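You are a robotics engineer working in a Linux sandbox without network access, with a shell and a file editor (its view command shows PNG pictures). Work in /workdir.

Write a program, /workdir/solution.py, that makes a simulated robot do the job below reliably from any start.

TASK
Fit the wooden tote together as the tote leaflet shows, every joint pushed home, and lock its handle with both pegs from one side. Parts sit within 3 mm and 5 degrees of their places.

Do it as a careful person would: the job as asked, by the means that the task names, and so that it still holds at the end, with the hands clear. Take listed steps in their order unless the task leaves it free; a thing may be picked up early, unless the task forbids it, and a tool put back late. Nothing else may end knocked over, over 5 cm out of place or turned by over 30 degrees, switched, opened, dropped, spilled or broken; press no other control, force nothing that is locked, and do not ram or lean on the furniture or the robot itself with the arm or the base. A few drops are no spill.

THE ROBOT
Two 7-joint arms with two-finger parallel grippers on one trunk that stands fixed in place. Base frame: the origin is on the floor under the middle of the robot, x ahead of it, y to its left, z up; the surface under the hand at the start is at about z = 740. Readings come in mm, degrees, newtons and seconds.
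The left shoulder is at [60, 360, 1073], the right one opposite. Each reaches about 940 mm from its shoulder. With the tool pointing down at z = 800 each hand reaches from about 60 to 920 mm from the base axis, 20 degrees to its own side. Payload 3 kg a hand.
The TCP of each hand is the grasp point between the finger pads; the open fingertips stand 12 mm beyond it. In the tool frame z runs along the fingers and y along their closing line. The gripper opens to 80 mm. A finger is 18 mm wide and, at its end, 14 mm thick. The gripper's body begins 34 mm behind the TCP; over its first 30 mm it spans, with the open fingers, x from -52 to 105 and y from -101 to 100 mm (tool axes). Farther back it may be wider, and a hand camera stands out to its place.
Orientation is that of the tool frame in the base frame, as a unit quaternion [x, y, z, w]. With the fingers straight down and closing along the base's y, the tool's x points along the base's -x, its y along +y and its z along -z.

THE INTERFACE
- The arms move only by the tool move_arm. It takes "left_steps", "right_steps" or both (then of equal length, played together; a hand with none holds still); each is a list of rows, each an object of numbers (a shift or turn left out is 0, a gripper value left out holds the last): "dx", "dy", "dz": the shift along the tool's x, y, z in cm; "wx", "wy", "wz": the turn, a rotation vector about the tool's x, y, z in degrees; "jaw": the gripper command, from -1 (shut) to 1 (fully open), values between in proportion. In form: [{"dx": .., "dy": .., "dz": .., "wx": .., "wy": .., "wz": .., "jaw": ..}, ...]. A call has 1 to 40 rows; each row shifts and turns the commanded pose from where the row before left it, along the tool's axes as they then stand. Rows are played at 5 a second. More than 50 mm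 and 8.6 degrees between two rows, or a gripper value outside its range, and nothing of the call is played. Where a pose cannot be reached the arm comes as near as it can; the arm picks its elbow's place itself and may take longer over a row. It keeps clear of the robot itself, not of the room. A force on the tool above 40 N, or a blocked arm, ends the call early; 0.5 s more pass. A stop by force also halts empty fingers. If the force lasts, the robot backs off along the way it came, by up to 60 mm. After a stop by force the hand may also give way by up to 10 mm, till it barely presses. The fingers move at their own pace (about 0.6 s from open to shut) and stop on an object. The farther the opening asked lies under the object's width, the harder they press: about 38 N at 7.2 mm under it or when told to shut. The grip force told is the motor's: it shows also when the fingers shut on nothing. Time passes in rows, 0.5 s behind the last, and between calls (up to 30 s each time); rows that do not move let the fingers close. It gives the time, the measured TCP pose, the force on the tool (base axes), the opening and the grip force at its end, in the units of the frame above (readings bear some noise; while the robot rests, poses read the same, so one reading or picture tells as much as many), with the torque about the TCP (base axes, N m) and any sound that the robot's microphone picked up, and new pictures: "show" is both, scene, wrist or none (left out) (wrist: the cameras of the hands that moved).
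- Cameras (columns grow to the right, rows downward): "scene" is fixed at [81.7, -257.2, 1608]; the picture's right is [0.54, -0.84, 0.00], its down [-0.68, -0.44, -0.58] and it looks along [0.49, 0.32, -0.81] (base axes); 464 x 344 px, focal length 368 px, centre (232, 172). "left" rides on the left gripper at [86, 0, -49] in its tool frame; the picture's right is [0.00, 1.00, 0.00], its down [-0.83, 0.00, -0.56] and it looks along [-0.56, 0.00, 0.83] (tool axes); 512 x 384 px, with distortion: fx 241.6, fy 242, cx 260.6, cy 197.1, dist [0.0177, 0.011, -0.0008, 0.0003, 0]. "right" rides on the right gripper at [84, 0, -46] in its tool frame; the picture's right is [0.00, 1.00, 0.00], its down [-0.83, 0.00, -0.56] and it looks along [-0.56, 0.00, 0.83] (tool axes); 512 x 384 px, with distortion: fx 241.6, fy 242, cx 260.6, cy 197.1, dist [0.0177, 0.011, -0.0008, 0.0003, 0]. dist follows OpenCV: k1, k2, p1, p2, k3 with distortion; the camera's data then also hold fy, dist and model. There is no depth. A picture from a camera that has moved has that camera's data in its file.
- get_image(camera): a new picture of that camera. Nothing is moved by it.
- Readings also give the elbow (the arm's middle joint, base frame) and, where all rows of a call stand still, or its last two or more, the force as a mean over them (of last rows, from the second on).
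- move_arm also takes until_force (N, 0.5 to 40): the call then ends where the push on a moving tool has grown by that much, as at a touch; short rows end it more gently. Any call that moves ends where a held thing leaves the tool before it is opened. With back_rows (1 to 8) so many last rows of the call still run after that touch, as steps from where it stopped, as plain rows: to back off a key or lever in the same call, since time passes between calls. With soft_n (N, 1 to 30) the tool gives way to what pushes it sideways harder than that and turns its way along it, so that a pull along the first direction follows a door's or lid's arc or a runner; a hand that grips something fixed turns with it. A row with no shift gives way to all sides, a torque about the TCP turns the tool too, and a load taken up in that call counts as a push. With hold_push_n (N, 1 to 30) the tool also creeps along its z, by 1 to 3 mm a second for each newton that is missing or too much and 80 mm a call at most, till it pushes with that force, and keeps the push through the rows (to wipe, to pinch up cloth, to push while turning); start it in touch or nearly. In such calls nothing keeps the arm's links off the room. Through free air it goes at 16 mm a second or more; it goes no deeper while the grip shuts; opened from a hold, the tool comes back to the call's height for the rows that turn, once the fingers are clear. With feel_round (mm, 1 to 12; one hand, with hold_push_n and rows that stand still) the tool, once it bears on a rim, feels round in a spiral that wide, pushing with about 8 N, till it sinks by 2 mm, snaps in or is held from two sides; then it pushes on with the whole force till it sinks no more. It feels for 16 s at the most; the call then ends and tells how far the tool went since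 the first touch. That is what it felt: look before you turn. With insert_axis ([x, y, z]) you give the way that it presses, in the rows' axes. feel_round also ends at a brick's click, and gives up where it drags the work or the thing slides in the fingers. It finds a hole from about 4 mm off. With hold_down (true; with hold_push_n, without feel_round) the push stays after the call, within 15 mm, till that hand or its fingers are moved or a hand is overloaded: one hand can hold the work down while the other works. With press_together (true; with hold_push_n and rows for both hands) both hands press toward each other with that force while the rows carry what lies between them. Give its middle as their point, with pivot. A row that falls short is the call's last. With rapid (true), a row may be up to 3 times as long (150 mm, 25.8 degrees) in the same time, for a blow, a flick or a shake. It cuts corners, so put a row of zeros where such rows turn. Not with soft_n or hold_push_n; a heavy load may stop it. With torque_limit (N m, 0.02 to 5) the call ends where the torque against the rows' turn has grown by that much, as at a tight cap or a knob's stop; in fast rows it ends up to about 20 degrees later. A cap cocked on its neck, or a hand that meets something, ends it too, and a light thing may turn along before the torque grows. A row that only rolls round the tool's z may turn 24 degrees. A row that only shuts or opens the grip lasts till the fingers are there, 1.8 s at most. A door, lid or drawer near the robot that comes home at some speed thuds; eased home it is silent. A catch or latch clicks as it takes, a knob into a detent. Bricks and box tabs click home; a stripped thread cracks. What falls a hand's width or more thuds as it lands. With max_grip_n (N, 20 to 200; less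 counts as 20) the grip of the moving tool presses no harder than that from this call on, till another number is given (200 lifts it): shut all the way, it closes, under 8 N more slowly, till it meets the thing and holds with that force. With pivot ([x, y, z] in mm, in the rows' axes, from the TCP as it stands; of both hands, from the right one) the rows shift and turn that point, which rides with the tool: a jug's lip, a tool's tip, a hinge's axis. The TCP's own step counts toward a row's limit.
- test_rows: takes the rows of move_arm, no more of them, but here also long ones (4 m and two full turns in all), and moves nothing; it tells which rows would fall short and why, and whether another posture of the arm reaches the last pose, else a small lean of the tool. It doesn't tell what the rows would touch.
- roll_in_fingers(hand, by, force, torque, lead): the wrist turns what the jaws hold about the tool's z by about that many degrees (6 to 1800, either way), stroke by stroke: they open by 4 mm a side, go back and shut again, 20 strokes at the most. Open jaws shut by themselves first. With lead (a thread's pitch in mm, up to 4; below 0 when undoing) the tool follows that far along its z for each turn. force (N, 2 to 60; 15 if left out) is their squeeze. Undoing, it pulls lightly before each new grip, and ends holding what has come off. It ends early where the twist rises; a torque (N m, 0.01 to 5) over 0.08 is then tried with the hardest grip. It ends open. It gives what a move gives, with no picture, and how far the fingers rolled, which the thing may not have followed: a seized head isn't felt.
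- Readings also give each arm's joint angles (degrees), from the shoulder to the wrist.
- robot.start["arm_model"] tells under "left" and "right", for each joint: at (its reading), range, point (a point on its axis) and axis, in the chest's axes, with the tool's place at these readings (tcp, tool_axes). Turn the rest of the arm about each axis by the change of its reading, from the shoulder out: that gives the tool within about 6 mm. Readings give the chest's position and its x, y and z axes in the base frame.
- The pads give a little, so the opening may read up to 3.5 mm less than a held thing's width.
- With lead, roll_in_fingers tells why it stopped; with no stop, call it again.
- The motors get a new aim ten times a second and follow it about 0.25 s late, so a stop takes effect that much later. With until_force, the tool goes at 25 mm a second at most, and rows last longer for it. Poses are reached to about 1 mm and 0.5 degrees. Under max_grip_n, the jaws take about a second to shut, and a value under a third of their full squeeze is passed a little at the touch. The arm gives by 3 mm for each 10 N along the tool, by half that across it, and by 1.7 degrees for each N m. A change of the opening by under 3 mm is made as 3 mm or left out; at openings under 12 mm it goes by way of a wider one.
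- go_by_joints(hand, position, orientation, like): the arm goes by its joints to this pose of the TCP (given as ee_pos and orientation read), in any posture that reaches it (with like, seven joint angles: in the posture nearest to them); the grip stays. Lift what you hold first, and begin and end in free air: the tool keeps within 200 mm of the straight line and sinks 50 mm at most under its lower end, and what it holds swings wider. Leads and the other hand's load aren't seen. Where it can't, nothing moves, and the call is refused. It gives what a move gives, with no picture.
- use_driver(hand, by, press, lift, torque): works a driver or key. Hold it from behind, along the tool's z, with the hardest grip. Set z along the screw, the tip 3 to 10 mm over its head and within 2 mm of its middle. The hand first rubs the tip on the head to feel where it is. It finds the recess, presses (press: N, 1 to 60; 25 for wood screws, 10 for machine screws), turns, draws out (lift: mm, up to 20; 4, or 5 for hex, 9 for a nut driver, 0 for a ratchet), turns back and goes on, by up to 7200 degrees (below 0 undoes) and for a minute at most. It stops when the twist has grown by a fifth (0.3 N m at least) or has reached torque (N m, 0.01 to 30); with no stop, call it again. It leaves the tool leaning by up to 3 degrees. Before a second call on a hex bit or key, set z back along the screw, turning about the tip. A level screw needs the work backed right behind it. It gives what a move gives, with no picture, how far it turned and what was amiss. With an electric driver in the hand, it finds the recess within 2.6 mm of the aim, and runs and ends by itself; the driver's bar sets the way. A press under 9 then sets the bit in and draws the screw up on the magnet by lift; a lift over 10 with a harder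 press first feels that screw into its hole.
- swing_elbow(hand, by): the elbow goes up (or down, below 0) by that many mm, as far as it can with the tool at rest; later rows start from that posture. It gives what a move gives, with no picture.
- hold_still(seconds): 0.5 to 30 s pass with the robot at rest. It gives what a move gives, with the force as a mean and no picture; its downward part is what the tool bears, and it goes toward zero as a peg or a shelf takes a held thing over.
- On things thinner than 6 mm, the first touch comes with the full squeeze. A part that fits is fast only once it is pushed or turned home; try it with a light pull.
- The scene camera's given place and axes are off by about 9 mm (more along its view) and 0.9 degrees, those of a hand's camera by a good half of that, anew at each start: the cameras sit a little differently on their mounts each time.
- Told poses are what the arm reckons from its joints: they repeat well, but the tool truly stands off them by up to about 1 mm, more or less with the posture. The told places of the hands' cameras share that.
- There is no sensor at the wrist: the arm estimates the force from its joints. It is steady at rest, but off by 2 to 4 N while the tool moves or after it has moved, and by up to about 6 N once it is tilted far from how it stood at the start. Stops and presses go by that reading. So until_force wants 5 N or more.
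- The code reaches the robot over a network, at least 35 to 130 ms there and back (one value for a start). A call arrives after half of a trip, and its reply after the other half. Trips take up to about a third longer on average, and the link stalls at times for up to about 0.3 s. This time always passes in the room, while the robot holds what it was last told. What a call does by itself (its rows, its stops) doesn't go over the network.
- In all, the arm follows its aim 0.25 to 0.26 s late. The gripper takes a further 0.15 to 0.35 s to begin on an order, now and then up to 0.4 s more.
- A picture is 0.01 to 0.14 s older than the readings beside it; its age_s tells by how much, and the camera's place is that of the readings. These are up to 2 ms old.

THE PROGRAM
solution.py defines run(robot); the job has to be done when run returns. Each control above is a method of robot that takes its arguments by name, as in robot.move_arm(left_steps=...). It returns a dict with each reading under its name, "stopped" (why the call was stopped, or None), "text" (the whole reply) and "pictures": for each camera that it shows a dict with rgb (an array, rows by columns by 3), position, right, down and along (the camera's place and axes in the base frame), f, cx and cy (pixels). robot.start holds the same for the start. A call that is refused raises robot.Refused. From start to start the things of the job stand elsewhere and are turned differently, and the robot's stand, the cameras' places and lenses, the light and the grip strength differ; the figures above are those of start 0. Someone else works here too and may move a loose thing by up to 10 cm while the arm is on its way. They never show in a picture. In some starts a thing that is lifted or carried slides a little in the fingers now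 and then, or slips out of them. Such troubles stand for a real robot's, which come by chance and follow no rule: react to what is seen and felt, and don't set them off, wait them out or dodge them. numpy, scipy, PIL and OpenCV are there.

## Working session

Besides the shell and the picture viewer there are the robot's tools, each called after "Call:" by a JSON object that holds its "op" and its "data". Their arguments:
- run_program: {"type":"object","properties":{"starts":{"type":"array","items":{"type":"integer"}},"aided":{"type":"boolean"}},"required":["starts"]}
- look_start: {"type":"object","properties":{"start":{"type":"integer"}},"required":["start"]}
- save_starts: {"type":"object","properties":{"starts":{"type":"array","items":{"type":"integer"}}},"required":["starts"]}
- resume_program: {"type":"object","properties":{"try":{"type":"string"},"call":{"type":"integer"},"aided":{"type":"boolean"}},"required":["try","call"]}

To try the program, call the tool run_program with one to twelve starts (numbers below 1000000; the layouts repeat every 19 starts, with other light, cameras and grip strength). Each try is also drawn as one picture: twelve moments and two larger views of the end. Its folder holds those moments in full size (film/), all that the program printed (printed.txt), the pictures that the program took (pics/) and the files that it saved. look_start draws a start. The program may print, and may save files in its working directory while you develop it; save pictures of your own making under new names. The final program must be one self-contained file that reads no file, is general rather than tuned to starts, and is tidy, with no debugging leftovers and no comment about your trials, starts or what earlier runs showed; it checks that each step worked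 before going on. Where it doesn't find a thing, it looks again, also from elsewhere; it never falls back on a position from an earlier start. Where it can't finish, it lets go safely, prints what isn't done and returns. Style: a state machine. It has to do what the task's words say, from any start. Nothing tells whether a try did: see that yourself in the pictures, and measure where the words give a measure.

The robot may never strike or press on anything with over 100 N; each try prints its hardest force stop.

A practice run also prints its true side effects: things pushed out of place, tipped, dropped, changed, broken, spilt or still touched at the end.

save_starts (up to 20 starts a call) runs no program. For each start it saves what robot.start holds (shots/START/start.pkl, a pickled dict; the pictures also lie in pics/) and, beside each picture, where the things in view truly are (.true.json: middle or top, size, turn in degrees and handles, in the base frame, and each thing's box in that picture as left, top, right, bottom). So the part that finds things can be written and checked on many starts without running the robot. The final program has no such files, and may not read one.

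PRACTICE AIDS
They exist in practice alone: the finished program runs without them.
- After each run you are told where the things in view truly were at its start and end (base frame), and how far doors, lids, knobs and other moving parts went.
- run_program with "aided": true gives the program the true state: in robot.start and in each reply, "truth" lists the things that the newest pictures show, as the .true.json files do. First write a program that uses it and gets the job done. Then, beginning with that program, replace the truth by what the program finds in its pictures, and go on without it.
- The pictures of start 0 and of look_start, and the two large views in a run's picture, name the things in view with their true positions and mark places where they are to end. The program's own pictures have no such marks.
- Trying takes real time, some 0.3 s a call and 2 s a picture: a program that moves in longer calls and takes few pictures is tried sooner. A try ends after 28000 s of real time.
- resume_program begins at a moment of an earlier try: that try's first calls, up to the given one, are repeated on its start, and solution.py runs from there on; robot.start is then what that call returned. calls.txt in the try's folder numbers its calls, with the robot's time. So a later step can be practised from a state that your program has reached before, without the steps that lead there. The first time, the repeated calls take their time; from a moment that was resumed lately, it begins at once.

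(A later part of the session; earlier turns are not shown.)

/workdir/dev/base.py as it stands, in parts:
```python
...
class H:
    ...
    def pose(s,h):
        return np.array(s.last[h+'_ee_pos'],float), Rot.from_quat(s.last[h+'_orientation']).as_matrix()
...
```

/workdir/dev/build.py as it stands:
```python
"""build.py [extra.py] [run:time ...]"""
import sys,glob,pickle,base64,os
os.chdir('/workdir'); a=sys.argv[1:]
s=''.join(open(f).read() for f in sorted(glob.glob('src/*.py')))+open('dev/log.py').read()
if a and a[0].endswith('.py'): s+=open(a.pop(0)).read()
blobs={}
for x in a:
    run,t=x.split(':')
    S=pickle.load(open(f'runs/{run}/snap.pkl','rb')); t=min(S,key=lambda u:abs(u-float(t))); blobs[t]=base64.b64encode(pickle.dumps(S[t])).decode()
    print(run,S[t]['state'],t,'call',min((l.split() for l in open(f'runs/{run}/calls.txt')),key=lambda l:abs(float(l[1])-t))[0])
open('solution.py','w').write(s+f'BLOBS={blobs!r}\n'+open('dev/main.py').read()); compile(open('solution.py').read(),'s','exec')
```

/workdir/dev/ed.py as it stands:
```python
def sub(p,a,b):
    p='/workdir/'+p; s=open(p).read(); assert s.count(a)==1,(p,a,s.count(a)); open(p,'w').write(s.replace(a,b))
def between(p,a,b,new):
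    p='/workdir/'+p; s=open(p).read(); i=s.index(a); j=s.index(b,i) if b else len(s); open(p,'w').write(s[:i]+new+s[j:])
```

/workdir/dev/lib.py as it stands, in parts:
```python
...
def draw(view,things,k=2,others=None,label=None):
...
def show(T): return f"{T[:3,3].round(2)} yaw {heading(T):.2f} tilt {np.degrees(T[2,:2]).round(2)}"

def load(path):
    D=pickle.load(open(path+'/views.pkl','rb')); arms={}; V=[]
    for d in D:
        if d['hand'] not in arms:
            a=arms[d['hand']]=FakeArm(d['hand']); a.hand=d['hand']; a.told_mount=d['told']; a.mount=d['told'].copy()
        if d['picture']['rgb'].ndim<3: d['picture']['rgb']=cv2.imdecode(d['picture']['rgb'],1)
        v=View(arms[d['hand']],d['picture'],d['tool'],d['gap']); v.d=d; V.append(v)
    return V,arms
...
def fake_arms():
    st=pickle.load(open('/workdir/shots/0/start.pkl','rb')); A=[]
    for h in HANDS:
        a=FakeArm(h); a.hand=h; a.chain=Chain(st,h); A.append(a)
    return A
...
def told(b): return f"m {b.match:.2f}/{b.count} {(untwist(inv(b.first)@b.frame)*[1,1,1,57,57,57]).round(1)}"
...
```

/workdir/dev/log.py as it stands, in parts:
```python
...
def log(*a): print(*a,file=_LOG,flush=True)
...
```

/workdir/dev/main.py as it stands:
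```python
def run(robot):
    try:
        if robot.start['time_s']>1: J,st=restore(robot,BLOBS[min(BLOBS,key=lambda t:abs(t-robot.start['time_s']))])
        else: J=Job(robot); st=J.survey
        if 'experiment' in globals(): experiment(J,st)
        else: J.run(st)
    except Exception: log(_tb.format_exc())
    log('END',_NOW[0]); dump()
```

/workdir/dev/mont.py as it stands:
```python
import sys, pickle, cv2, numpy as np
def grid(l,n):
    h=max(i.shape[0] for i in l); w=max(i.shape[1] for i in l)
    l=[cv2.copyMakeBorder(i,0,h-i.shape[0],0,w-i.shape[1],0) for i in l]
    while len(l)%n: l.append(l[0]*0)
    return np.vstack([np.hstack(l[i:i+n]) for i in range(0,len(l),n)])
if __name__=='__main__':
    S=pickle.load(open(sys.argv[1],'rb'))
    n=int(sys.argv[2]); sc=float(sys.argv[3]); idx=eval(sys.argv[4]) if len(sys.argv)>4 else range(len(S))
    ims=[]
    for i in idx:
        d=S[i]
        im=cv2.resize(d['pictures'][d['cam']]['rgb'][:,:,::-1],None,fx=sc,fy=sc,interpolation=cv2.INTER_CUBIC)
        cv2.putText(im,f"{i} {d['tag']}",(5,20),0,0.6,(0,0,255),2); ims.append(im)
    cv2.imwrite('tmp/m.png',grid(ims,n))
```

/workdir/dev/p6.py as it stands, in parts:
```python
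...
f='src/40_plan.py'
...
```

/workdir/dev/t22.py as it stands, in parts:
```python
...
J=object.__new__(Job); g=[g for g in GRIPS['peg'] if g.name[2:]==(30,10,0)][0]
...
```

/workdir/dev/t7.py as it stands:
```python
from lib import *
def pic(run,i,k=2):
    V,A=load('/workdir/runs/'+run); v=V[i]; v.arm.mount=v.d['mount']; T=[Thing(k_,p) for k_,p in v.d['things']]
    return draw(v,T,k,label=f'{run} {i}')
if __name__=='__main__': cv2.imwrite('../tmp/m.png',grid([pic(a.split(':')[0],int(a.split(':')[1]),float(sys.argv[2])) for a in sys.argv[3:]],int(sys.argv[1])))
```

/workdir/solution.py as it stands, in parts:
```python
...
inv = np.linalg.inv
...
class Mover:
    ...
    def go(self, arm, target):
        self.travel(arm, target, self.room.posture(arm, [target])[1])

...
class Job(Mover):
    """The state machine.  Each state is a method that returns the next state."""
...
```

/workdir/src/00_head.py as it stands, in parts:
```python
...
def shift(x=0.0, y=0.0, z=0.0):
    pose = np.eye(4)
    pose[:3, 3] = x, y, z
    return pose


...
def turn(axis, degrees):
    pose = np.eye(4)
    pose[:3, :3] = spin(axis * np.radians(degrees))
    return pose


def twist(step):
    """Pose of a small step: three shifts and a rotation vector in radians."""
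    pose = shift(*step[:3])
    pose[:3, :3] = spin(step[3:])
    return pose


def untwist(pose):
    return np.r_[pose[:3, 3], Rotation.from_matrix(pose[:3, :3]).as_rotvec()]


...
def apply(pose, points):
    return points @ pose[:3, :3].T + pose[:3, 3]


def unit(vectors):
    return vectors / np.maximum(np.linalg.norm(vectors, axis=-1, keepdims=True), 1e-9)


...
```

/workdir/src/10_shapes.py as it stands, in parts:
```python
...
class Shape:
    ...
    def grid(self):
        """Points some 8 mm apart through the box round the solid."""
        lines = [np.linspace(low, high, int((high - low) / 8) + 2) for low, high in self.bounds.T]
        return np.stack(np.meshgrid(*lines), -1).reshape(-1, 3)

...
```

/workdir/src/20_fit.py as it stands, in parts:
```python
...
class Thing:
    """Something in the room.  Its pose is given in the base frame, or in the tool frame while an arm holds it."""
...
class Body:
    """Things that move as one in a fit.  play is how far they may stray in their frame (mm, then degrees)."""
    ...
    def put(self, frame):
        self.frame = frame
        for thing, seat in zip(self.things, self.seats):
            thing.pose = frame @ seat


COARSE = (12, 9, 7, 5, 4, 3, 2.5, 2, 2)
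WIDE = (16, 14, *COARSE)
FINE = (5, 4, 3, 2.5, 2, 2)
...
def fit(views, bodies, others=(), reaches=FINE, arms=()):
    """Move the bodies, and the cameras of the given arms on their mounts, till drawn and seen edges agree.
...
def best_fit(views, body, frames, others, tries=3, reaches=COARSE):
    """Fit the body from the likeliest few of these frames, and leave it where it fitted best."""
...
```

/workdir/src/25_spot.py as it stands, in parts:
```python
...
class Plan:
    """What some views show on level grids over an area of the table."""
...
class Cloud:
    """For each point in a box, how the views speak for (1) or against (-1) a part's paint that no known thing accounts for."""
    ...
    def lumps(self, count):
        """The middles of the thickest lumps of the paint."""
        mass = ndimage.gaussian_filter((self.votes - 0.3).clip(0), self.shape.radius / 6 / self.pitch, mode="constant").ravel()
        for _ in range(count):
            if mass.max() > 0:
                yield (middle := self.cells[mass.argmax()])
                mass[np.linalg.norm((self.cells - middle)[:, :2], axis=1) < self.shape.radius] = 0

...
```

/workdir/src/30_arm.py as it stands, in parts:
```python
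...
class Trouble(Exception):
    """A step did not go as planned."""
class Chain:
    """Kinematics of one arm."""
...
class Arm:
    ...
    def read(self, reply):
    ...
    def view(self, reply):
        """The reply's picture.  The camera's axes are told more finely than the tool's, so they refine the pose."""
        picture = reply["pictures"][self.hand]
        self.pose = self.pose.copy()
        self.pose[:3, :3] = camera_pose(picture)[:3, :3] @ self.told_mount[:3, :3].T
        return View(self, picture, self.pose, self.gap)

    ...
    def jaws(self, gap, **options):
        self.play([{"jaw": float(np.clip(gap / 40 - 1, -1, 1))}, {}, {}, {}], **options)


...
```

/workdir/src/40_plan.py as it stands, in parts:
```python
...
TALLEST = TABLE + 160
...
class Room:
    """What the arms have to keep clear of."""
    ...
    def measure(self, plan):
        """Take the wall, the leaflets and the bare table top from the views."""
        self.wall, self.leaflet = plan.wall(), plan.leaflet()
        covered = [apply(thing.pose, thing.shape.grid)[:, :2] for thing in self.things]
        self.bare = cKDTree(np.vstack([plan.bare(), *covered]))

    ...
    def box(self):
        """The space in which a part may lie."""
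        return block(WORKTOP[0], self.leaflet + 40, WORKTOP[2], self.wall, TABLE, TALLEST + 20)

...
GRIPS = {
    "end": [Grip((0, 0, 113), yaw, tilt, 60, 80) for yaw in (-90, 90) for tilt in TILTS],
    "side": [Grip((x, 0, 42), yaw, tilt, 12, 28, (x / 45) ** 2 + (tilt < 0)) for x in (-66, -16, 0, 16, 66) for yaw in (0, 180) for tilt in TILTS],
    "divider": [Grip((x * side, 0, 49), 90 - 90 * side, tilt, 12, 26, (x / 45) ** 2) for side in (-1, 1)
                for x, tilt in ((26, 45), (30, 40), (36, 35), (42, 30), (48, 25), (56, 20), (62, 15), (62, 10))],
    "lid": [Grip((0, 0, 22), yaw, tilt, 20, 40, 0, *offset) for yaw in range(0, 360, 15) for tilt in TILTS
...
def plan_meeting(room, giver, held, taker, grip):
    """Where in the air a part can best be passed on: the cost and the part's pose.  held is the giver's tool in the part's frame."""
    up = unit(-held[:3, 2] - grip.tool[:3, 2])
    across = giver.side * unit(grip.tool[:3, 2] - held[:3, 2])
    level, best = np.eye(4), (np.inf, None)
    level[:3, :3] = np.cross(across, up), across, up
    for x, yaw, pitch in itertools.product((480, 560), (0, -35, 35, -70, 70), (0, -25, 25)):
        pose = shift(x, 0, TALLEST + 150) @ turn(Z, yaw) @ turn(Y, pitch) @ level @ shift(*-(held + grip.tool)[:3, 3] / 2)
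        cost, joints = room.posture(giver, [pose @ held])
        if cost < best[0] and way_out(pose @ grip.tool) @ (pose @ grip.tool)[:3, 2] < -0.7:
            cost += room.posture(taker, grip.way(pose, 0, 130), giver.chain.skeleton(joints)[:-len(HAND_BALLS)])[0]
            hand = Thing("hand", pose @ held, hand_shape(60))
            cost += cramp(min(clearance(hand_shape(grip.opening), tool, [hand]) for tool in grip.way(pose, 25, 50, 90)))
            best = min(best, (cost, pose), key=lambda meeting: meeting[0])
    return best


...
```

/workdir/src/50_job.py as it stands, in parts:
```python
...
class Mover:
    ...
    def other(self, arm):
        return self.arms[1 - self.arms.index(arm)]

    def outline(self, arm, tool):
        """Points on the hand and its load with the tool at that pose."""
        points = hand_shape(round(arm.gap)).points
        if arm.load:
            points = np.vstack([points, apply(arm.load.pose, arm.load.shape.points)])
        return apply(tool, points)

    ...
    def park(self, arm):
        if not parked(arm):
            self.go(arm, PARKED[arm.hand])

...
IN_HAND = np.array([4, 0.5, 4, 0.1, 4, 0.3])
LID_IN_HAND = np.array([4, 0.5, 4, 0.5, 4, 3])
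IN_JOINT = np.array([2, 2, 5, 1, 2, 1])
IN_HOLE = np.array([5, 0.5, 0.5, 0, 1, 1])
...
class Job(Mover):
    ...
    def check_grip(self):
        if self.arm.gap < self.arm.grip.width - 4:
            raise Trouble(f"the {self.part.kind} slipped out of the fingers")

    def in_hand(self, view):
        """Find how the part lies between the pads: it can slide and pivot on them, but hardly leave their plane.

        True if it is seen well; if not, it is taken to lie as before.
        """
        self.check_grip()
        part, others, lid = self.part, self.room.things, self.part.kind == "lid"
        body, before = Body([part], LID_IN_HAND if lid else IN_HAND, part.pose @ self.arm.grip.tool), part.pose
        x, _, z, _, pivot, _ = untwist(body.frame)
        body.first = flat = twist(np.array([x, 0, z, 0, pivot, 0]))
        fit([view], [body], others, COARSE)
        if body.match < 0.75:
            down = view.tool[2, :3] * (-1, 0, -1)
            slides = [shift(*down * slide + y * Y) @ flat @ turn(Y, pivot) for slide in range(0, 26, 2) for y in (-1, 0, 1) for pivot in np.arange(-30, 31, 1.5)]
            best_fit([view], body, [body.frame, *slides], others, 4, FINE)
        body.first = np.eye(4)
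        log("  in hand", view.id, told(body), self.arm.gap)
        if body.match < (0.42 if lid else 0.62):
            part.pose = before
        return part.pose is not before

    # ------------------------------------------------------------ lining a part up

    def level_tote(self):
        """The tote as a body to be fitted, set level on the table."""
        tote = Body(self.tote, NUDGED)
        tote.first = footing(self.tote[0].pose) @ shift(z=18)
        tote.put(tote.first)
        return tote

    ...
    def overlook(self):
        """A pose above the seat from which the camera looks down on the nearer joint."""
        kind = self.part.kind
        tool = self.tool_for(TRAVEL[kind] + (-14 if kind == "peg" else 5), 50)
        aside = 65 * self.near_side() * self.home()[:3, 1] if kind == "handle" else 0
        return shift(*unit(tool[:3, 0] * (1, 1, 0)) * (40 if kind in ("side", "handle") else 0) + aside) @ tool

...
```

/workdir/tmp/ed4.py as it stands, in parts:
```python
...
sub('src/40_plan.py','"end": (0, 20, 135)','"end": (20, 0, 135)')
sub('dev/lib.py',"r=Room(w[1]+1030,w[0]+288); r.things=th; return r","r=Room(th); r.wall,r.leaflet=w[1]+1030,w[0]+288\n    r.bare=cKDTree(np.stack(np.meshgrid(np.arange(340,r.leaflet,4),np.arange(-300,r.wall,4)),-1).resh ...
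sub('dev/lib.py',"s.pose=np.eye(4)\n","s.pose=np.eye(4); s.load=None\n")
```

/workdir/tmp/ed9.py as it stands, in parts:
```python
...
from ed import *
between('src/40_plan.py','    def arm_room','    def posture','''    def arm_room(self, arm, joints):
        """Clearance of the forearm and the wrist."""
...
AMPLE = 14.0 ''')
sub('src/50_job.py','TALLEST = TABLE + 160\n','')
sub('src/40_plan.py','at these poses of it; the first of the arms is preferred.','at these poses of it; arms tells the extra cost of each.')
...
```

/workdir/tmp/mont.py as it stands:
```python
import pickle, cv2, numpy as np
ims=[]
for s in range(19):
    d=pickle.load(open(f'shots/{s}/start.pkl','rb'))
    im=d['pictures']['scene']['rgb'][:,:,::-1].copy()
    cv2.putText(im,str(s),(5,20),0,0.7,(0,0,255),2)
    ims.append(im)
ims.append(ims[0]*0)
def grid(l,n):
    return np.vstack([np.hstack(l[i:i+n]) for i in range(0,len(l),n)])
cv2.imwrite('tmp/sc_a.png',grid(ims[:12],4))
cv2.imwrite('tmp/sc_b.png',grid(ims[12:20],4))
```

```bash
cd /workdir/dev; python - <<'E'
from ed import *
sub('dev/lib.py',"a.hand=h; a.chain=Chain(st,h);","a.hand=h; a.side=1 if h=='left' else -1; a.chain=Chain(st,h);")
sub('src/40_plan.py',"""    across = giver.side * unit(grip.tool[:3, 2] - held[:3, 2])
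    level, best = np.eye(4), (np.inf, None)
    level[:3, :3] = np.cross(across, up), across, up
""","""    ahead = giver.side * unit(np.cross(apply(held, -150 * Z) - apply(grip.tool, -150 * Z), up))
    level, best = np.eye(4), (np.inf, None)
    level[:3, :3] = ahead, np.cross(up, ahead), up
""")
E
(OMP_NUM_THREADS=1 python t25.py 0 1 > ../tmp/a.txt 2>&1 &  OMP_NUM_THREADS=1 python t25.py 7 2 > ../tmp/b.txt 2>&1; wait); cat ../tmp/a.txt ../tmp/b.txt | sed 's/np.float64//g; s/array//g'
```

```text
end [436. 291.] direct 100.0 ((2.0), 'right', ([  0.,   5., -11.]), (-90, 0, 0, 0), ((0, 0, 113), -90, 0, 0, 0), ([ 560.,  -34., 1012.])) 1s
end [527. 367.] direct 100.0 ((1.8), 'left', ([ 0., -5., 70.]), (90, 0, 0, 0), ((0, 0, 113), -90, 15, 0, 0), ([413.,  24., 992.])) 1s
end [447. 285.] direct 100.0 ((2.0), 'right', ([  0.,   5., -11.]), (-90, 0, 0, 0), ((0, 0, 113), -90, 0, 0, 0), ([ 560.,  -34., 1012.])) 1s
side [476. 398.] direct 100.0 ((2.8), 'left', ([78.,  8., 28.]), (0, 0, 0, 0), ((-16, 0, 42), 0, 0, 0, 0), ([ 525.,  -14., 1022.])) 2s
side [629. 365.] direct 100.0 ((3.1), 'left', ([78., 10., 28.]), (0, 20, 0, 0), ((0, 0, 42), 0, 0, 0, 0), ([ 449.,  -19., 1012.])) 1s
side [464.  20.] direct 100.0 ((2.6), 'right', ([78., -8., 28.]), (180, 0, 0, 0), ((-16, 0, 42), 0, 0, 0, 0), ([ 525.,   14., 1022.])) 1s
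divider [486. 278.] direct 100.0 ((7.2), 'left', ([-63.,   8.,  28.]), (180, 0, 0, 0), ((26, 0, 49), 0, 45, 0, 0), ([ 594.,  -23., 1037.])) 2s
divider [609.  26.] direct 100.0 ((10.1), 'left', ([ 63., -10.,  28.]), (0, 20, 0, 0), ((-26, 0, 49), 180, 45, 0, 0), ([ 490.,  -37., 1029.])) 2s
divider [702. 442.] direct 100.0 ((7.3), 'left', ([63.,  8., 28.]), (0, 0, 0, 0), ((-26, 0, 49), 180, 45, 0, 0), ([ 517.,    0., 1056.])) 2s
lid [668. 380.] direct 100.0 ((4.2), 'left', ([  0.,  25., -16.]), (-90, -20, 0, 0), ((0, 0, 22), 15, 15, 0, 0), ([ 486.,   -1., 1061.])) 12s
lid [656.  23.] direct 100.0 ((3.3), 'left', ([  0., -25., -16.]), (90, 20, 0, 0), ((0, 0, 22), 180, 15, 0, 0), ([ 563.,    1., 1037.])) 11s
lid [530. 337.] direct 100.0 ((3.0), 'left', ([  0., -25., -16.]), (90, 20, 0, 0), ((0, 0, 22), 180, 15, 0, 0), ([ 563.,    1., 1037.])) 11s
handle [615.  29.] direct 100.0 (100.0,) 1s
handle [720.  95.] direct 100.0 ((2.8), 'right', ([-70.,   4.,   0.]), (0, -20, 0, 0), ((0, 0, 7), 0, 20, 0, 0), ([ 492.,   29., 1035.])) 2s
handle [712. 241.] direct 100.0 ((4.6), 'left', ([-70.,   6.,   0.]), (180, 40, 0, 0), ((0, 0, 7), 0, 20, 0, 0), ([ 465.,  -32., 1047.])) 1s
peg [660.  49.] direct 100.0 ((1.7), 'right', ([58.,  0.,  0.]), (315, -20, 0, 0), ((-15.166666666666666, 0, 0), 180, 15, 0, 0), ([ 577.,   11., 1042.])) 2s
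peg [464. 404.] direct 100.0 ((1.7), 'left', ([58.,  0.,  0.]), (225, 20, 0, 0), ((-15.166666666666666, 0, 0), 180, 15, 0, 0), ([ 577.,  -11., 1042.])) 4s
peg [699. 291.] direct 100.0 ((1.6), 'left', ([58.,  0.,  0.]), (225, 20, 0, 0), ((-15.166666666666666, 0, 0), 180, 15, 0, 0), ([ 577.,  -11., 1042.])) 3s
end [749. 241.] direct 100.0 ((3.6), 'left', ([  0.,  -5., -11.]), (-90, 0, 0, 0), ((0, 0, 113), -90, 0, 0, 0), ([ 500.,   28., 1012.])) 6s
end [646. 274.] direct 100.0 ((2.4), 'left', ([ 0.,  7., 70.]), (-90, 20, 0, 0), ((0, 0, 113), 90, -15, 0, 0), ([566.,  52., 975.])) 1s
end [625. 308.] direct 100.0 ((2.4), 'left', ([ 0., -7., 70.]), (90, 20, 0, 0), ((0, 0, 113), -90, -15, 0, 0), ([566.,  52., 975.])) 1s
side [607.  76.] direct 100.0 ((7.4), 'left', ([78., 10., 28.]), (0, 20, 0, 0), ((0, 0, 42), 0, 0, 0, 0), ([ 449.,  -19., 1012.])) 2s
side [602.  80.] direct 100.0 (100.0,) 1s
side [643. -74.] direct 100.0 ((3.5), 'left', ([-78.,  10.,  28.]), (180, 20, 0, 0), ((0, 0, 42), 180, 0, 0, 0), ([ 577.,    2., 1000.])) 2s
divider [693. 185.] direct 100.0 ((7.8), 'right', ([63.,  8., 28.]), (0, 0, 0, 0), ((-26, 0, 49), 180, 45, 0, 0), ([ 594.,   23., 1037.])) 2s
divider [706. 350.] direct 100.0 ((8.4), 'left', ([-63.,   8.,  28.]), (180, 0, 0, 0), ((30, 0, 49), 0, 40, 0, 0), ([ 593.,  -20., 1034.])) 2s
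divider [649. 146.] direct 100.0 (100.0,) 1s
lid [716. 184.] direct 100.0 ((3.3), 'left', ([  0., -25., -16.]), (-90, 20, 0, 0), ((0, 0, 22), 345, 15, 0, 0), ([ 557.,    5., 1061.])) 13s
lid [689. 135.] direct 100.0 ((3.3), 'left', ([  0., -25., -16.]), (90, 20, 0, 0), ((0, 0, 22), 180, 15, 0, 0), ([ 563.,    1., 1037.])) 12s
lid [437. 397.] direct 100.0 ((5.0), 'left', ([  0.,  -0., -18.]), (-90, 40, 0, 0), ((0, 0, 22), 45, 0, 0, 0), ([ 560.,    2., 1049.])) 11s
handle [703. 165.] direct 100.0 ((3.5), 'left', ([35.,  4.,  0.]), (0, 20, 0, 0), ((0, 0, 7), 180, 20, 0, 0), ([ 547.,   11., 1046.])) 2s
handle [699. 123.] direct 100.0 ((2.8), 'left', ([-70.,   2.,   0.]), (0, 0, 0, 0), ((35, 0, 7), 0, 20, 0, 0), ([ 568.,  -16., 1051.])) 2s
handle [683. 192.] direct 100.0 ((2.5), 'left', ([70.,  4.,  0.]), (0, 20, 0, 0), ((0, 0, 7), 180, 20, 0, 0), ([ 449.,   -4., 1035.])) 2s
peg [664. 130.] direct 100.0 ((2.4), 'right', ([58.,  0.,  0.]), (225, 20, 0, 0), ((-15.166666666666666, 0, 0), 180, 15, 0, 0), ([ 496.,   10., 1040.])) 6s
peg [689. 277.] direct 4.1 None 0s
peg [698.  67.] direct 100.0 ((1.9), 'right', ([58.,  0.,  0.]), (225, 20, 0, 0), ((-15.166666666666666, 0, 0), 180, 15, 0, 0), ([ 496.,   10., 1040.])) 4s
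```

```bash
cd /workdir; cat > dev/x_drop.py <<'E'
DROPS={}
_bring=Job.bring
def bring(self):
    k=self.part.kind
    if DROPS.get(k,1)>0:
        DROPS[k]=DROPS.get(k,1)-1
        rng=np.random.default_rng(int(abs(self.arm.pose[0,3])*100)); f=rng.uniform(0.15,0.75); arm=self.arm
        self.park(self.other(arm)); T=self.overlook(); P=shift(*(f*(T-arm.aim)[:3,3]*(1,1,0)))@arm.aim@turn(Z,rng.uniform(-20,20))
        P=shift(z=TALLEST+45-self.outline(arm,P)[:,2].min())@P
        self.go(arm,P); log('DROP',k,show(arm.pose)); arm.jaws(arm.grip.width+14); arm.jaws(0); self.troubles=min(self.troubles,2)
        raise Trouble('dropped on purpose')
    return _bring(self)
Job.bring=bring
E
python dev/build.py dev/x_drop.py
```

```text
(no output)
```

Call:
{"op": "run_program", "data": {"starts": [60,64], "aided": true}}

```text
start 60: the program ran to its end; ended at 1479 s after 943 calls; force stops 0; side effects: none; picture: runs/043_start60/film.png
truly, at the start (base frame, mm): tote floor middle [594.0, 193.0, 749.0], turned -85.0 degrees; tote end middle [655.0, 546.0, 819.0], turned 11.0 degrees; tote side middle [658.0, -154.0, 788.0], turned -91.0 degrees; tote divider middle [674.0, 444.0, 788.0], turned 11.0 degrees; locking peg middle [579.0, -81.0, 760.0], turned 53.0 degrees; tote end middle [665.0, 495.0, 819.0], turned 11.0 degrees; tote side middle [710.0, -155.0, 788.0], turned -91.0 degrees; tote divider middle [683.0, 394.0, 788.0], turned 11.0 degrees; locking peg middle [550.0, -120.0, 760.0], turned 53.0 degrees; tote lid middle [744.0, 260.0, 756.0], turned -3.0 degrees; tote handle middle [793.0, -31.0, 755.0], turned -92.0 degrees; peg rest middle [567.0, -103.0, 750.0], turned -127.0 degrees; wing nut middle [559.0, -380.0,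 752.0], turned 110.0 degrees; short board stand middle [684.0, -155.0, 758.0], turned -1.0 degrees; long board stand middle [669.0, 470.0, 758.0], turned -79.0 degrees; tote leaflet middle [947.0, 184.0, 873.0], turned -91.0 degrees
truly, at the end (base frame, mm): tote floor middle [593.0, 194.0, 749.0], turned -85.0 degrees; tote end middle [656.0, 546.0, 819.0], turned 11.0 degrees; tote side middle [658.0, -154.0, 788.0], turned -91.0 degrees; tote divider middle [675.0, 444.0, 788.0], turned 11.0 degrees; locking peg middle [579.0, -81.0, 760.0], turned 53.0 degrees; tote end middle [501.0, 99.0, 816.0], turned 90.0 degrees; tote side middle [710.0, -155.0, 788.0], turned -91.0 degrees; tote divider middle [684.0, 394.0, 788.0], turned 11.0 degrees; locking peg middle [550.0, -120.0, 760.0], turned 53.0 degrees; tote lid middle [744.0, 260.0, 756.0], turned -3.0 degrees; tote handle middle [793.0, -31.0, 755.0], turned -92.0 degrees; wing nut middle [559.0, -455.0, 752.0], turned 110.0 degrees; wing nut middle [559.0, -380.0, 752.0], turned 110.0 degrees
Trouble: dropped on purpose.
Trouble: the end did not go in.
Trouble: the end did not go in.
Trouble: the end did not go in.
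Trouble: the end did not go in.
Trouble: the end did not go in.
Trouble: the end did not go in.
Trouble: the end did not go in.
Trouble: the end did not go in.
Trouble: the end did not go in.
Not fitted: end, end, side, side, divider, divider, lid, handle, peg, peg.

start 64: the program ran to its end; ended at 708 s after 387 calls; force stops 0; side effects: none; picture: runs/043_start64/film.png
truly, at the start (base frame, mm): tote floor middle [499.0, 98.0, 749.0], turned -66.0 degrees; tote end middle [600.0, 444.0, 819.0], turned -33.0 degrees; tote side middle [655.0, -191.0, 788.0], turned -83.0 degrees; tote divider middle [544.0, 356.0, 788.0], turned -33.0 degrees; locking peg middle [467.0, -143.0, 760.0], turned 81.0 degrees; tote end middle [572.0, 400.0, 819.0], turned -33.0 degrees; tote side middle [707.0, -185.0, 788.0], turned -83.0 degrees; tote divider middle [517.0, 314.0, 788.0], turned -33.0 degrees; locking peg middle [460.0, -191.0, 760.0], turned 81.0 degrees; tote lid middle [745.0, 122.0, 756.0], turned 60.0 degrees; tote handle middle [789.0, -90.0, 755.0], turned -90.0 degrees; wing nut middle [559.0, -480.0, 752.0], turned 110.0 degrees; peg rest middle [466.0, -167.0, 750.0], turned -99.0 degrees; round spacer middle [632.0, -485.0, 750.0], turned 90.0 degrees; wing nut middle [559.0, -555.0, 752.0], turned 110.0 degrees; short board stand middle [681.0, -188.0, 758.0], turned 7.0 degrees
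truly, at the end (base frame, mm): tote floor middle [499.0, 98.0, 749.0], turned -66.0 degrees; tote end middle [600.0, 444.0, 819.0], turned -33.0 degrees; tote side middle [655.0, -191.0, 788.0], turned -83.0 degrees; tote divider middle [544.0, 356.0, 788.0], turned -33.0 degrees; locking peg middle [467.0, -143.0, 760.0], turned 81.0 degrees; tote end middle [464.0, 223.0, 768.0], turned -38.0 degrees; tote side middle [707.0, -185.0, 788.0], turned -83.0 degrees; tote divider middle [517.0, 314.0, 788.0], turned -32.0 degrees; locking peg middle [460.0, -191.0, 760.0], turned 81.0 degrees; tote lid middle [745.0, 122.0, 756.0], turned 60.0 degrees; tote handle middle [789.0, -90.0, 755.0], turned -90.0 degrees
Trouble: dropped on purpose.
Trouble: the arm found no way over.
Trouble: the arm found no way over.
Trouble: the arm found no way over.
Trouble: the arm found no way over.
Trouble: the arm found no way over.
Trouble: the arm found no way over.
Trouble: the arm found no way over.
Trouble: the arm found no way over.
Trouble: the arm found no way over.
Not fitted: end, end, side, side, divider, divider, lid, handle, peg, peg.
```

```bash
cd /workdir; for s in 60 64; do echo "# $s"; grep -n -A42 DROP runs/043_start$s/log.txt | grep -v "see .* m [01]\.[789]\|  find" | cut -c1-210 | head -40; done
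```

```text
# 60
20:DROP end [ 635.5  417.4 1074.5] yaw -86.60 tilt [ 0.01 -0.32]
21-    SOUND heard: thud
22-Trouble: dropped on purpose
23-== recover t=74.0 real=69
24-LOST end [ 635.5  417.4 1074.5] yaw -86.60 tilt [ 0.01 -0.32] from [665.4  493.89 759.2 ] yaw 10.37 tilt [0.09 0.03]
25-== search t=81.7 real=74
30-  see end 16 m 0.34/752 [-0.7  1.9 -2.6 -0.   0.1  3.2] true-est [-9.4 50.6  3.2]
31-  hunt end [865.  85. 795.] 17 m 0.55/250 [  57.3 -456.    86.2  -88.9   85.2    2.3] [827.41  65.69 843.07] yaw -57.84 tilt [-34.13 -33.25] true-est [-267.6  301.1    9.7]
32-  hunt end [565. 620. 820.] 18 m 0.58/270 [-459.3  225.3  335.7  -87.3 -110.5   -9. ] [579.4  623.38 799.5 ] yaw 136.49 tilt [-41.6  -31.85] true-est [126.7 -60.1  -4.4]
33-  hunt end [580. 415. 795.] 19 m 0.80/872 [ -85.1  196.1   26.7   56.3   29.3 -139.3] [602.76 412.31 763.07] yaw 7.83 tilt [18.49  0.21] true-est [-0.9  0.5  1.1]
43-== arrange t=162.0 real=139
44-rehearsal {'end': 0.6, 'side': 1.9, 'divider': 7.2, 'lid': 0.0, 'handle': 2.6, 'peg': 4.5}
45-== choose t=162.0 real=147
46-choose end left 0.0 ((0, 0, 113), -90, 0, 0, 0) 0
47-== fetch t=162.0 real=148
50-  gap 59.8 [-1.2 -0.7 -1.1]
51-  in hand 24 m 0.44/275 [-3.6  0.3  1.2 -0.2  0.8  0.5] 60.1
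52-  stand m 0.81/201 [ 0.4  0.5 -0.3 -0.   0.1  0. ]
53-== bring t=196.3 real=169
54-== align t=201.0 real=174
55-  in hand 25 m 0.50/273 [-3.9  0.3  1.9 -0.3  0.7  0.5] 60.1
56-  tote m 0.92/167 [-0.8 -0.5  0.1  0.  -0.1 -0.1] true-est [ 0.8 -0.  -0.1]
57-  in hand 26 m 0.44/274 [-3.3  0.4  1.9 -0.3  0.7  0.1] 60.1
58-  tote m 0.91/270 [-0.6 -0.3  0.1  0.  -0.1 -0.1] true-est [ 0.6  0.1 -0.1]
59-  askew [ 0.11  0.3  -0.36 -0.2   0.04 -0.42]
60-  in hand 27 m 0.47/274 [-3.8  0.3  2.3 -0.2  0.8  0.2] 60.1
61-  tote m 0.92/372 [-0.5 -0.2  0.1  0.  -0.2 -0. ] true-est [ 0.5  0.2 -0.1]
62-  askew [ 0.36  0.32  0.46  0.16 -0.34  0.06]
# 64
20:DROP end [ 522.7  308.7 1075. ] yaw 52.21 tilt [0.   0.26]
21-    SOUND heard: thud
22-Trouble: dropped on purpose
23-== recover t=74.6 real=67
24-LOST end [ 522.7  308.6 1074.8] yaw 52.21 tilt [-0.05  0.1 ] from [571.3  399.75 759.37] yaw -32.45 tilt [0.03 0.1 ]
25-== search t=82.8 real=72
30-  see end 16 m 0.28/878 [ 2.3 -3.1 -1.9 -0.1 -0.   1.4] true-est [28.4 48.1  2.8]
31-  hunt end [855. -75. 795.] 17 m 0.62/193 [ 480.  -304.9   77.   -61.9 -138.8  -67.1] [ 825.57 -112.93  834.31] yaw 112.18 tilt [27.77 33.39] true-est [-389.9  301.3  -27.8]
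32-  hunt end [705. 525. 825.] 18 m 0.31/210 [517.9 -49.4 311.2  55.9  75.7 -41.2] [763.92 489.84 853.53] yaw -132.77 tilt [44.02 32.91] true-est [-111.5  -67.1  -17.9]
33-    REFUSED it found no way there; nothing moved [ -7.1   2.    0.3 128.7  -4.1  48.3  85.6] [-11.27 -70.24   0.   124.92   0.   125.31 -11.3 ] [586.  429.5 992.7] yaw -90.31 tilt [-3.08 -0.64] [ 142.33  376
34-    REFUSED it found no way there; nothing moved [ -7.1  -7.6   0.3 140.   -4.1  46.6  85.8] [-11.26 -76.85   0.   123.96   0.   132.89 -11.28] [527.2 421.8 993.4] yaw -90.31 tilt [-3.08 -0.64] [  83.5   364
35-Trouble: the arm found no way over
36-== recover t=149.5 real=125
37-== search t=157.2 real=128
42-  see end 24 m 0.28/724 [-31.3   1.    3.7   5.4   4.6   5.5] true-est [-119.3  -77.1    5.7]
43-  hunt end [855. -75. 795.] 25 m 0.59/230 [ 199.4 -474.7 -187.5  110.4  -18.1   -1.1] [834.07 -38.02 823.74] yaw -130.64 tilt [ 38.18 -33.52] true-est [-389.3  309.7  -28.5]
44-  hunt end [705. 525. 825.] 26 m 0.40/284 [-232.7   83.9 -490.   -48.5  -72.9  109.5] [719.15 498.28 846.03] yaw 133.96 tilt [-44.68  28.24] true-est [-172.3  -66.1   -4.3]
45-    REFUSED it found no way there; nothing moved [ -7.4   2.2   0.7 128.4  -4.4  48.8  86.3] [-11.27 -70.24   0.   124.92   0.   125.31 -11.3 ] [586.2 429.8 992.7] yaw -89.83 tilt [-3.4  -0.33] [ 142.33  376
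46-    REFUSED it found no way there; nothing moved [ -7.3  -7.5   0.7 139.9  -4.4  46.9  86.5] [-11.26 -76.85   0.   123.96   0.   132.89 -11.28] [526.3 421.3 992.8] yaw -89.83 tilt [-3.4  -0.33] [  83.5   364
47-Trouble: the arm found no way over
48-== recover t=220.5 real=174
49-== search t=228.3 real=178
54-  see end 32 m 0.33/791 [35.5  4.2  3.1 -0.3  4.4 -1.2] true-est [-157.6  -88.6   25.9]
55-  hunt end [855. -75. 795.] 33 m 0.62/261 [-334.3 -561.4  -46.2   -6.6   54.5   76. ] [ 833.15 -124.09  823.8 ] yaw 136.55 tilt [40.27 33.84] true-est [-386.1  295.6  -32.4]
56-  hunt end [705. 525. 825.] 34 m 0.31/285 [ 411.2 -105.5  489.    14.1  -48.8  -69.8] [675.88 503.24 856.69] yaw 146.60 tilt [-36.95  27.64] true-est [-121.   -74.1   -2.7]
57-    REFUSED it found no way there; nothing moved [ -6.7   2.1   0.  128.4  -4.6  48.9  86.6] [-11.27 -70.24   0.   124.92   0.   125.31 -11.3 ] [584.9 429.7 993.4] yaw -89.75 tilt [-3.48 -0.25] [ 142.33  376
58-    REFUSED it found no way there; nothing moved [ -6.7  -7.5   0.  139.9  -4.7  47.   86.9] [-11.26 -76.85   0.   123.96   0.   132.89 -11.28] [526.3 422.  993.4] yaw -89.74 tilt [-3.48 -0.41] [  83.5   364
59-Trouble: the arm found no way over
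60-== recover t=290.4 real=225
61-== search t=298.2 real=229
```

```bash
cd /workdir/dev; python t7.py 3 1 043_start60:19 043_start60:22 043_start60:24 043_start60:26 043_start64:11 043_start64:12
```

```text
(no output)
```

View /workdir/tmp/m.png

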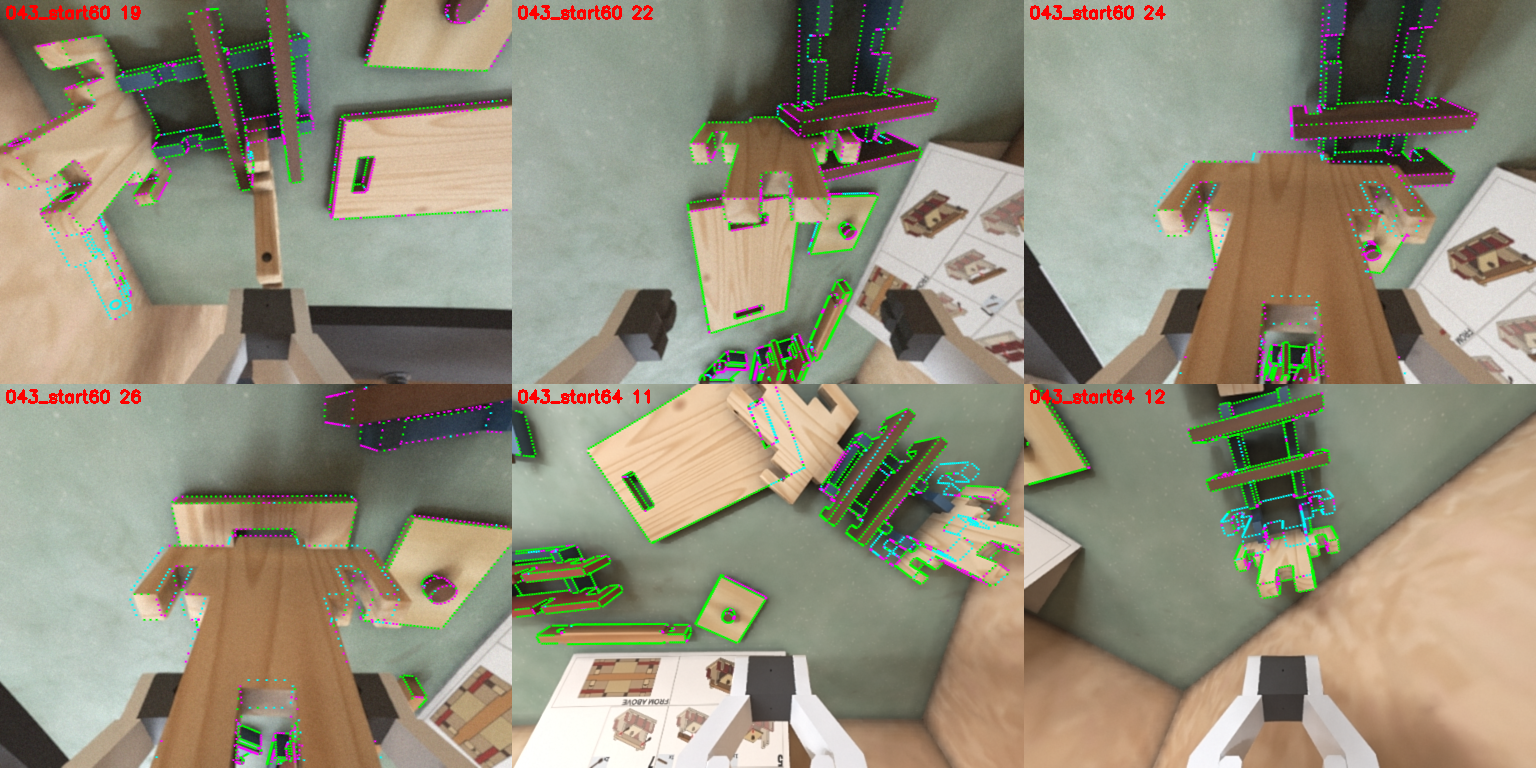

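```bash
cd /workdir/dev; cat > t26.py <<'E'
from lib import *
V,A=load('/workdir/runs/043_start60'); ims=[]
for i in (24,26):
    v=V[i]; v.arm.mount=v.d['mount']; v.arm.pose=v.tool; T=[Thing(k,p) for k,p in v.d['things']]
    p=min((t for t in T if t.kind=='end'),key=lambda t:np.linalg.norm(t.pose[:3,3]-v.tool[:3,3]))
    p.pose=inv(v.tool)@p.pose; p.holder=v.arm; g=[g for g in GRIPS['end'] if g.name[1:3]==(-90,0)][0]
    b=Body([p],np.array([10,3,10,5,8,5]),p.pose@g.tool); f=b.frame
    best_fit([v],b,[f@shift(x,0,z)@turn(Y,a) for x in(-6,0,6) for z in(-8,0,8) for a in(-4,0,4)],T,27,WIDE); b.first=np.eye(4); print(told(b)); ims.append(draw(v,[p],1.5))
cv2.imwrite('../tmp/m.png',grid(ims,2))
E
python t26.py; sed -n 47,50p ../runs/043_start60/log.txt; grep survey ../runs/043_start60/log.txt
```

```text
m 0.85/259 [ 0.1 -0.2 -3.3 -2.6  0.1 -0.2]
m 0.84/260 [ 0.1 -0.2 -3.2 -2.5  0.1 -0. ]
== fetch t=162.0 real=148
  see end 22 m 0.88/313 [ 0.3  0.2  0.5 -0.3 -0.1 -0. ] true-est [-0.9  0.   0.5]
  see end 23 m 0.85/619 [-0.1 -0.2 -0.2  0.1  0.1 -0. ] true-est [-1.   0.3  0.7]
  gap 59.8 [-1.2 -0.7 -1.1]
== survey t=0.0 real=0
survey [np.float64(0.93), np.float64(0.82), np.float64(0.94), np.float64(0.85), np.float64(0.82), np.float64(0.95)] [array([-2.67, -2.28,  6.38]), array([2.56, 0.78, 3.58])]
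```

View /workdir/tmp/m.png

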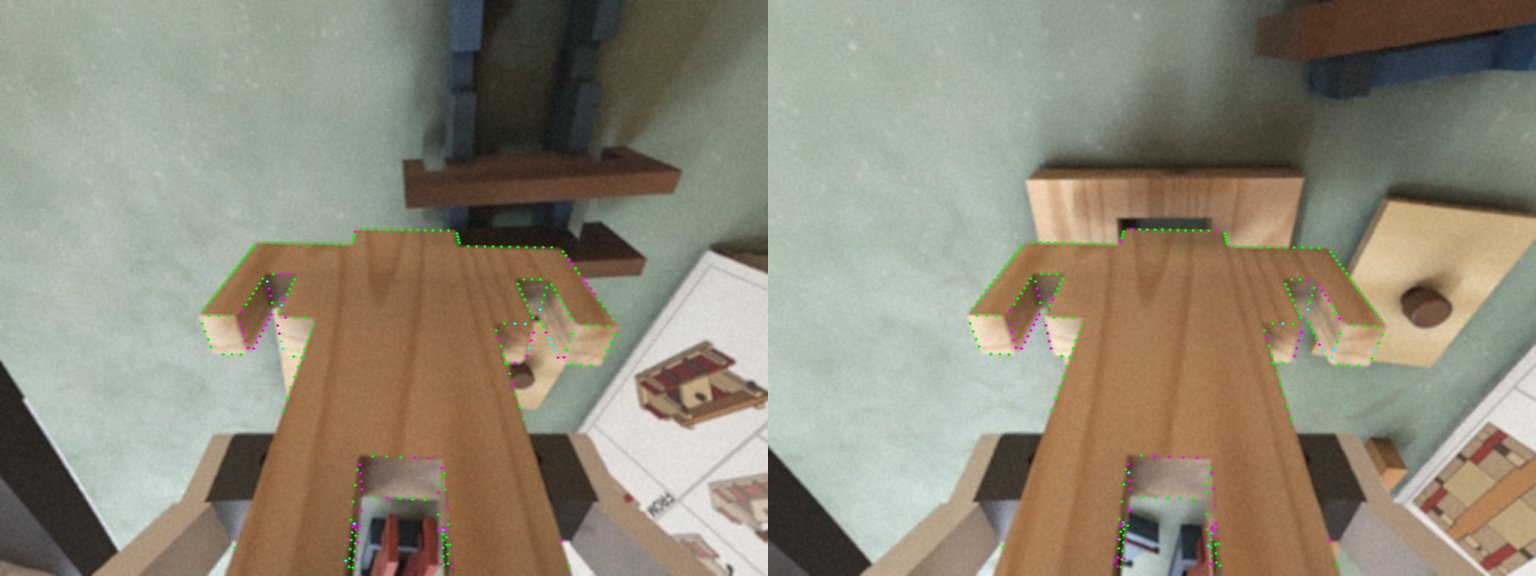

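```bash
cd /workdir/dev; python - <<'E'
from ed import *
between('src/50_job.py','    def in_hand(self, view):','    # ------------------------------------------------------------ lining','''    def in_hand(self, view):
        """Find how the part lies between the pads: it can slide and pivot on them, and is seldom cocked out of their plane.

        If it is not seen well, it is taken to lie as before.
        """
        self.check_grip()
        part, others, lid = self.part, self.room.things, self.part.kind == "lid"
        before, frame = part.pose, part.pose @ self.arm.grip.tool
        body, cocked = Body([part], LID_IN_HAND if lid else IN_HAND, frame), Body([part], COCKED, frame)
        x, _, z, _, pivot, _ = untwist(frame)
        body.first = flat = twist(np.array([x, 0, z, 0, pivot, 0]))
        fit([view], [body], others, COARSE)
        if body.match < 0.75:
            down = view.tool[2, :3] * (-1, 0, -1)
            slides = [shift(*down * slide + y * Y) @ flat @ turn(Y, pivot) for slide in range(0, 26, 2) for y in (-1, 0, 1) for pivot in np.arange(-30, 31, 1.5)]
            best_fit([view], body, [body.frame, *slides], others, 4, FINE)
        if body.match < 0.7:
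            tips = [start @ turn(X, a) @ turn(Z, b) for start in (frame, body.frame) for a, b in itertools.product(range(-8, 9, 2), repeat=2)]
            if best_fit([view], cocked, tips, others, 6).match > body.match + 0.12:
                body = cocked
            body.put(body.frame)
        body.first = np.eye(4)
        log("  in hand", view.id, told(body), self.arm.gap)
        if body.match < (0.42 if lid else 0.62):
            part.pose = before

''')
sub('src/50_job.py','IN_JOINT = ','COCKED = np.array([4, 1.5, 4, 3, 4, 3])\nIN_JOINT = ')
E
cat t22.py; python t22.py
```

```text
from lib import *
V,A=load('/workdir/runs/042_start58'); 
def log(*a): print(*a)
def told(b): return f"m {b.match:.2f}/{b.count} {(untwist(inv(b.first)@b.frame)*[1,1,1,57,57,57]).round(1)}"
J=object.__new__(Job); g=[g for g in GRIPS['peg'] if g.name[2:]==(30,10,0)][0]
for i in (94,95,97):
    v=V[i]; v.id=i; v.arm.mount=v.d['mount']; T=[Thing(k_,p) for k_,p in v.d['things']]
    peg=min((t for t in T if t.kind=='peg'),key=lambda t:apart(t.pose,v.tool)[0]); peg.holder=v.arm; peg.pose=inv(g.tool)
    J.room=Room(T); J.part=peg; J.arm=v.arm; v.arm.grip=g; v.arm.gap=17; t=time.time(); print(J.in_hand(v),time.time()-t)
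  in hand 94 m 0.82/107 [ 1.1 -0.1 -0.3  8.1 -1.4  2.6] 17
None 0.21406841278076172
  in hand 95 m 0.56/84 [-12.2  -0.3  11.5   0.  -20.9  -0.1] 17
None 0.18930530548095703
  in hand 97 m 0.52/96 [-11.2   0.9   4.3  -0.   -6.    0. ] 17
None 0.1736142635345459
```

View /workdir/tmp/m.png

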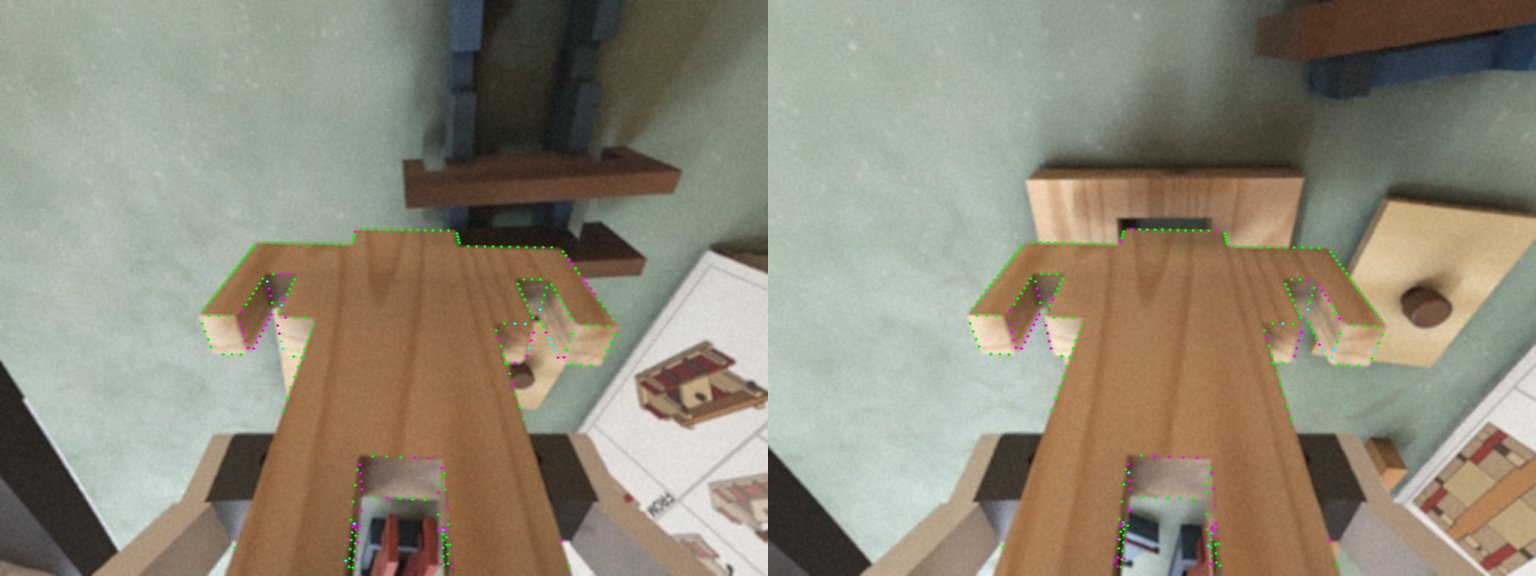

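```bash
cd /workdir/dev; python - <<'E'
from ed import *
sub('src/50_job.py','''            part.pose = before

''','''            part.pose = before
        elif part.kind == "peg":
            part.pose = part.pose @ turn(X, -np.degrees(np.arctan(part.pose[1, 2] / part.pose[1, 1])))

''')
s=open('t22.py').read().replace("peg.pose=inv(g.tool)","peg.pose=inv(g.tool) if i==94 else last").replace("print(J.in_hand(v),time.time()-t)","J.in_hand(v); last=peg.pose; print(last[1])"); open('t22.py','w').write(s)
E
python t22.py
cat > t27.py <<'E'
from lib import *
run,kind,a,b=sys.argv[1],sys.argv[2],int(sys.argv[3]),int(sys.argv[4])
V,A=load('/workdir/runs/'+run); views=V[a:b]
for v in views: v.arm.mount=v.d['mount']
T=[Thing(k,p) for k,p in V[b].d['things']]
name={'peg':'locking peg'}.get(kind,'tote '+kind); tr=[np.array(x['centre']) for v in views for x in v.d['truth'] if x['name']==name]
mid=lambda t:apply(t.pose,t.shape.bounds.mean(0))
part=max((t for t in T if t.kind==kind),key=lambda t:min(np.linalg.norm(mid(t)-c) for c in tr)); known=[t for t in T if t is not part]
r=Room(T); r.measure(Plan(V[:8])); print(r.wall,r.leaflet,np.unique(tr,axis=0))
t0=time.time(); C=Cloud(views,part,known,r.box(),5); print(time.time()-t0,[p for p in C.lumps(5)])
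im=cv2.resize((C.votes.clip(0).max(2)*255).astype(np.uint8)[::-1,::-1],None,fx=2.5,fy=2.5,interpolation=0); im=cv2.cvtColor(im,cv2.COLOR_GRAY2BGR)
col=np.array([(0,120,0),(255,0,0),(0,0,255),(0,140,255),(150,220,255),(20,50,90),(255,255,255)],np.uint8)
ims=[cv2.resize(np.vstack([v.rgb[:,:,::-1],col[v.paints]]),None,fx=.5,fy=.5,interpolation=cv2.INTER_AREA) for v in views]
G=np.hstack(ims); pad=np.zeros((im.shape[0],G.shape[1],3),np.uint8); pad[:,:im.shape[1]]=im; cv2.imwrite('../tmp/m.png',np.vstack([G,pad]))
E
python t27.py 043_start64 end 11 17
```

```text
  in hand 94 m 0.82/107 [ 1.1 -0.1 -0.3  8.1 -1.4  2.6] 17
[-0.03 -0.96  0.29 -0.66]
  in hand 95 m 0.82/110 [ 1.4 -0.2 -0.6 15.  -2.2  7.1] 17
[-0.03 -0.84  0.55 -0.64]
  in hand 97 m 0.76/108 [ 0.8 -0.3 -1.9  0.  -3.2 -0.1] 17
[-0.   -1.   -0.   -0.29]
552.0 848.0 [[464. 223. 768.]
 [600. 444. 819.]]
5.4043128490448 [array([855., -75., 795.]), array([705., 525., 825.]), array([475., 250., 775.]), array([860., 510., 875.]), array([540., 520., 865.])]
```

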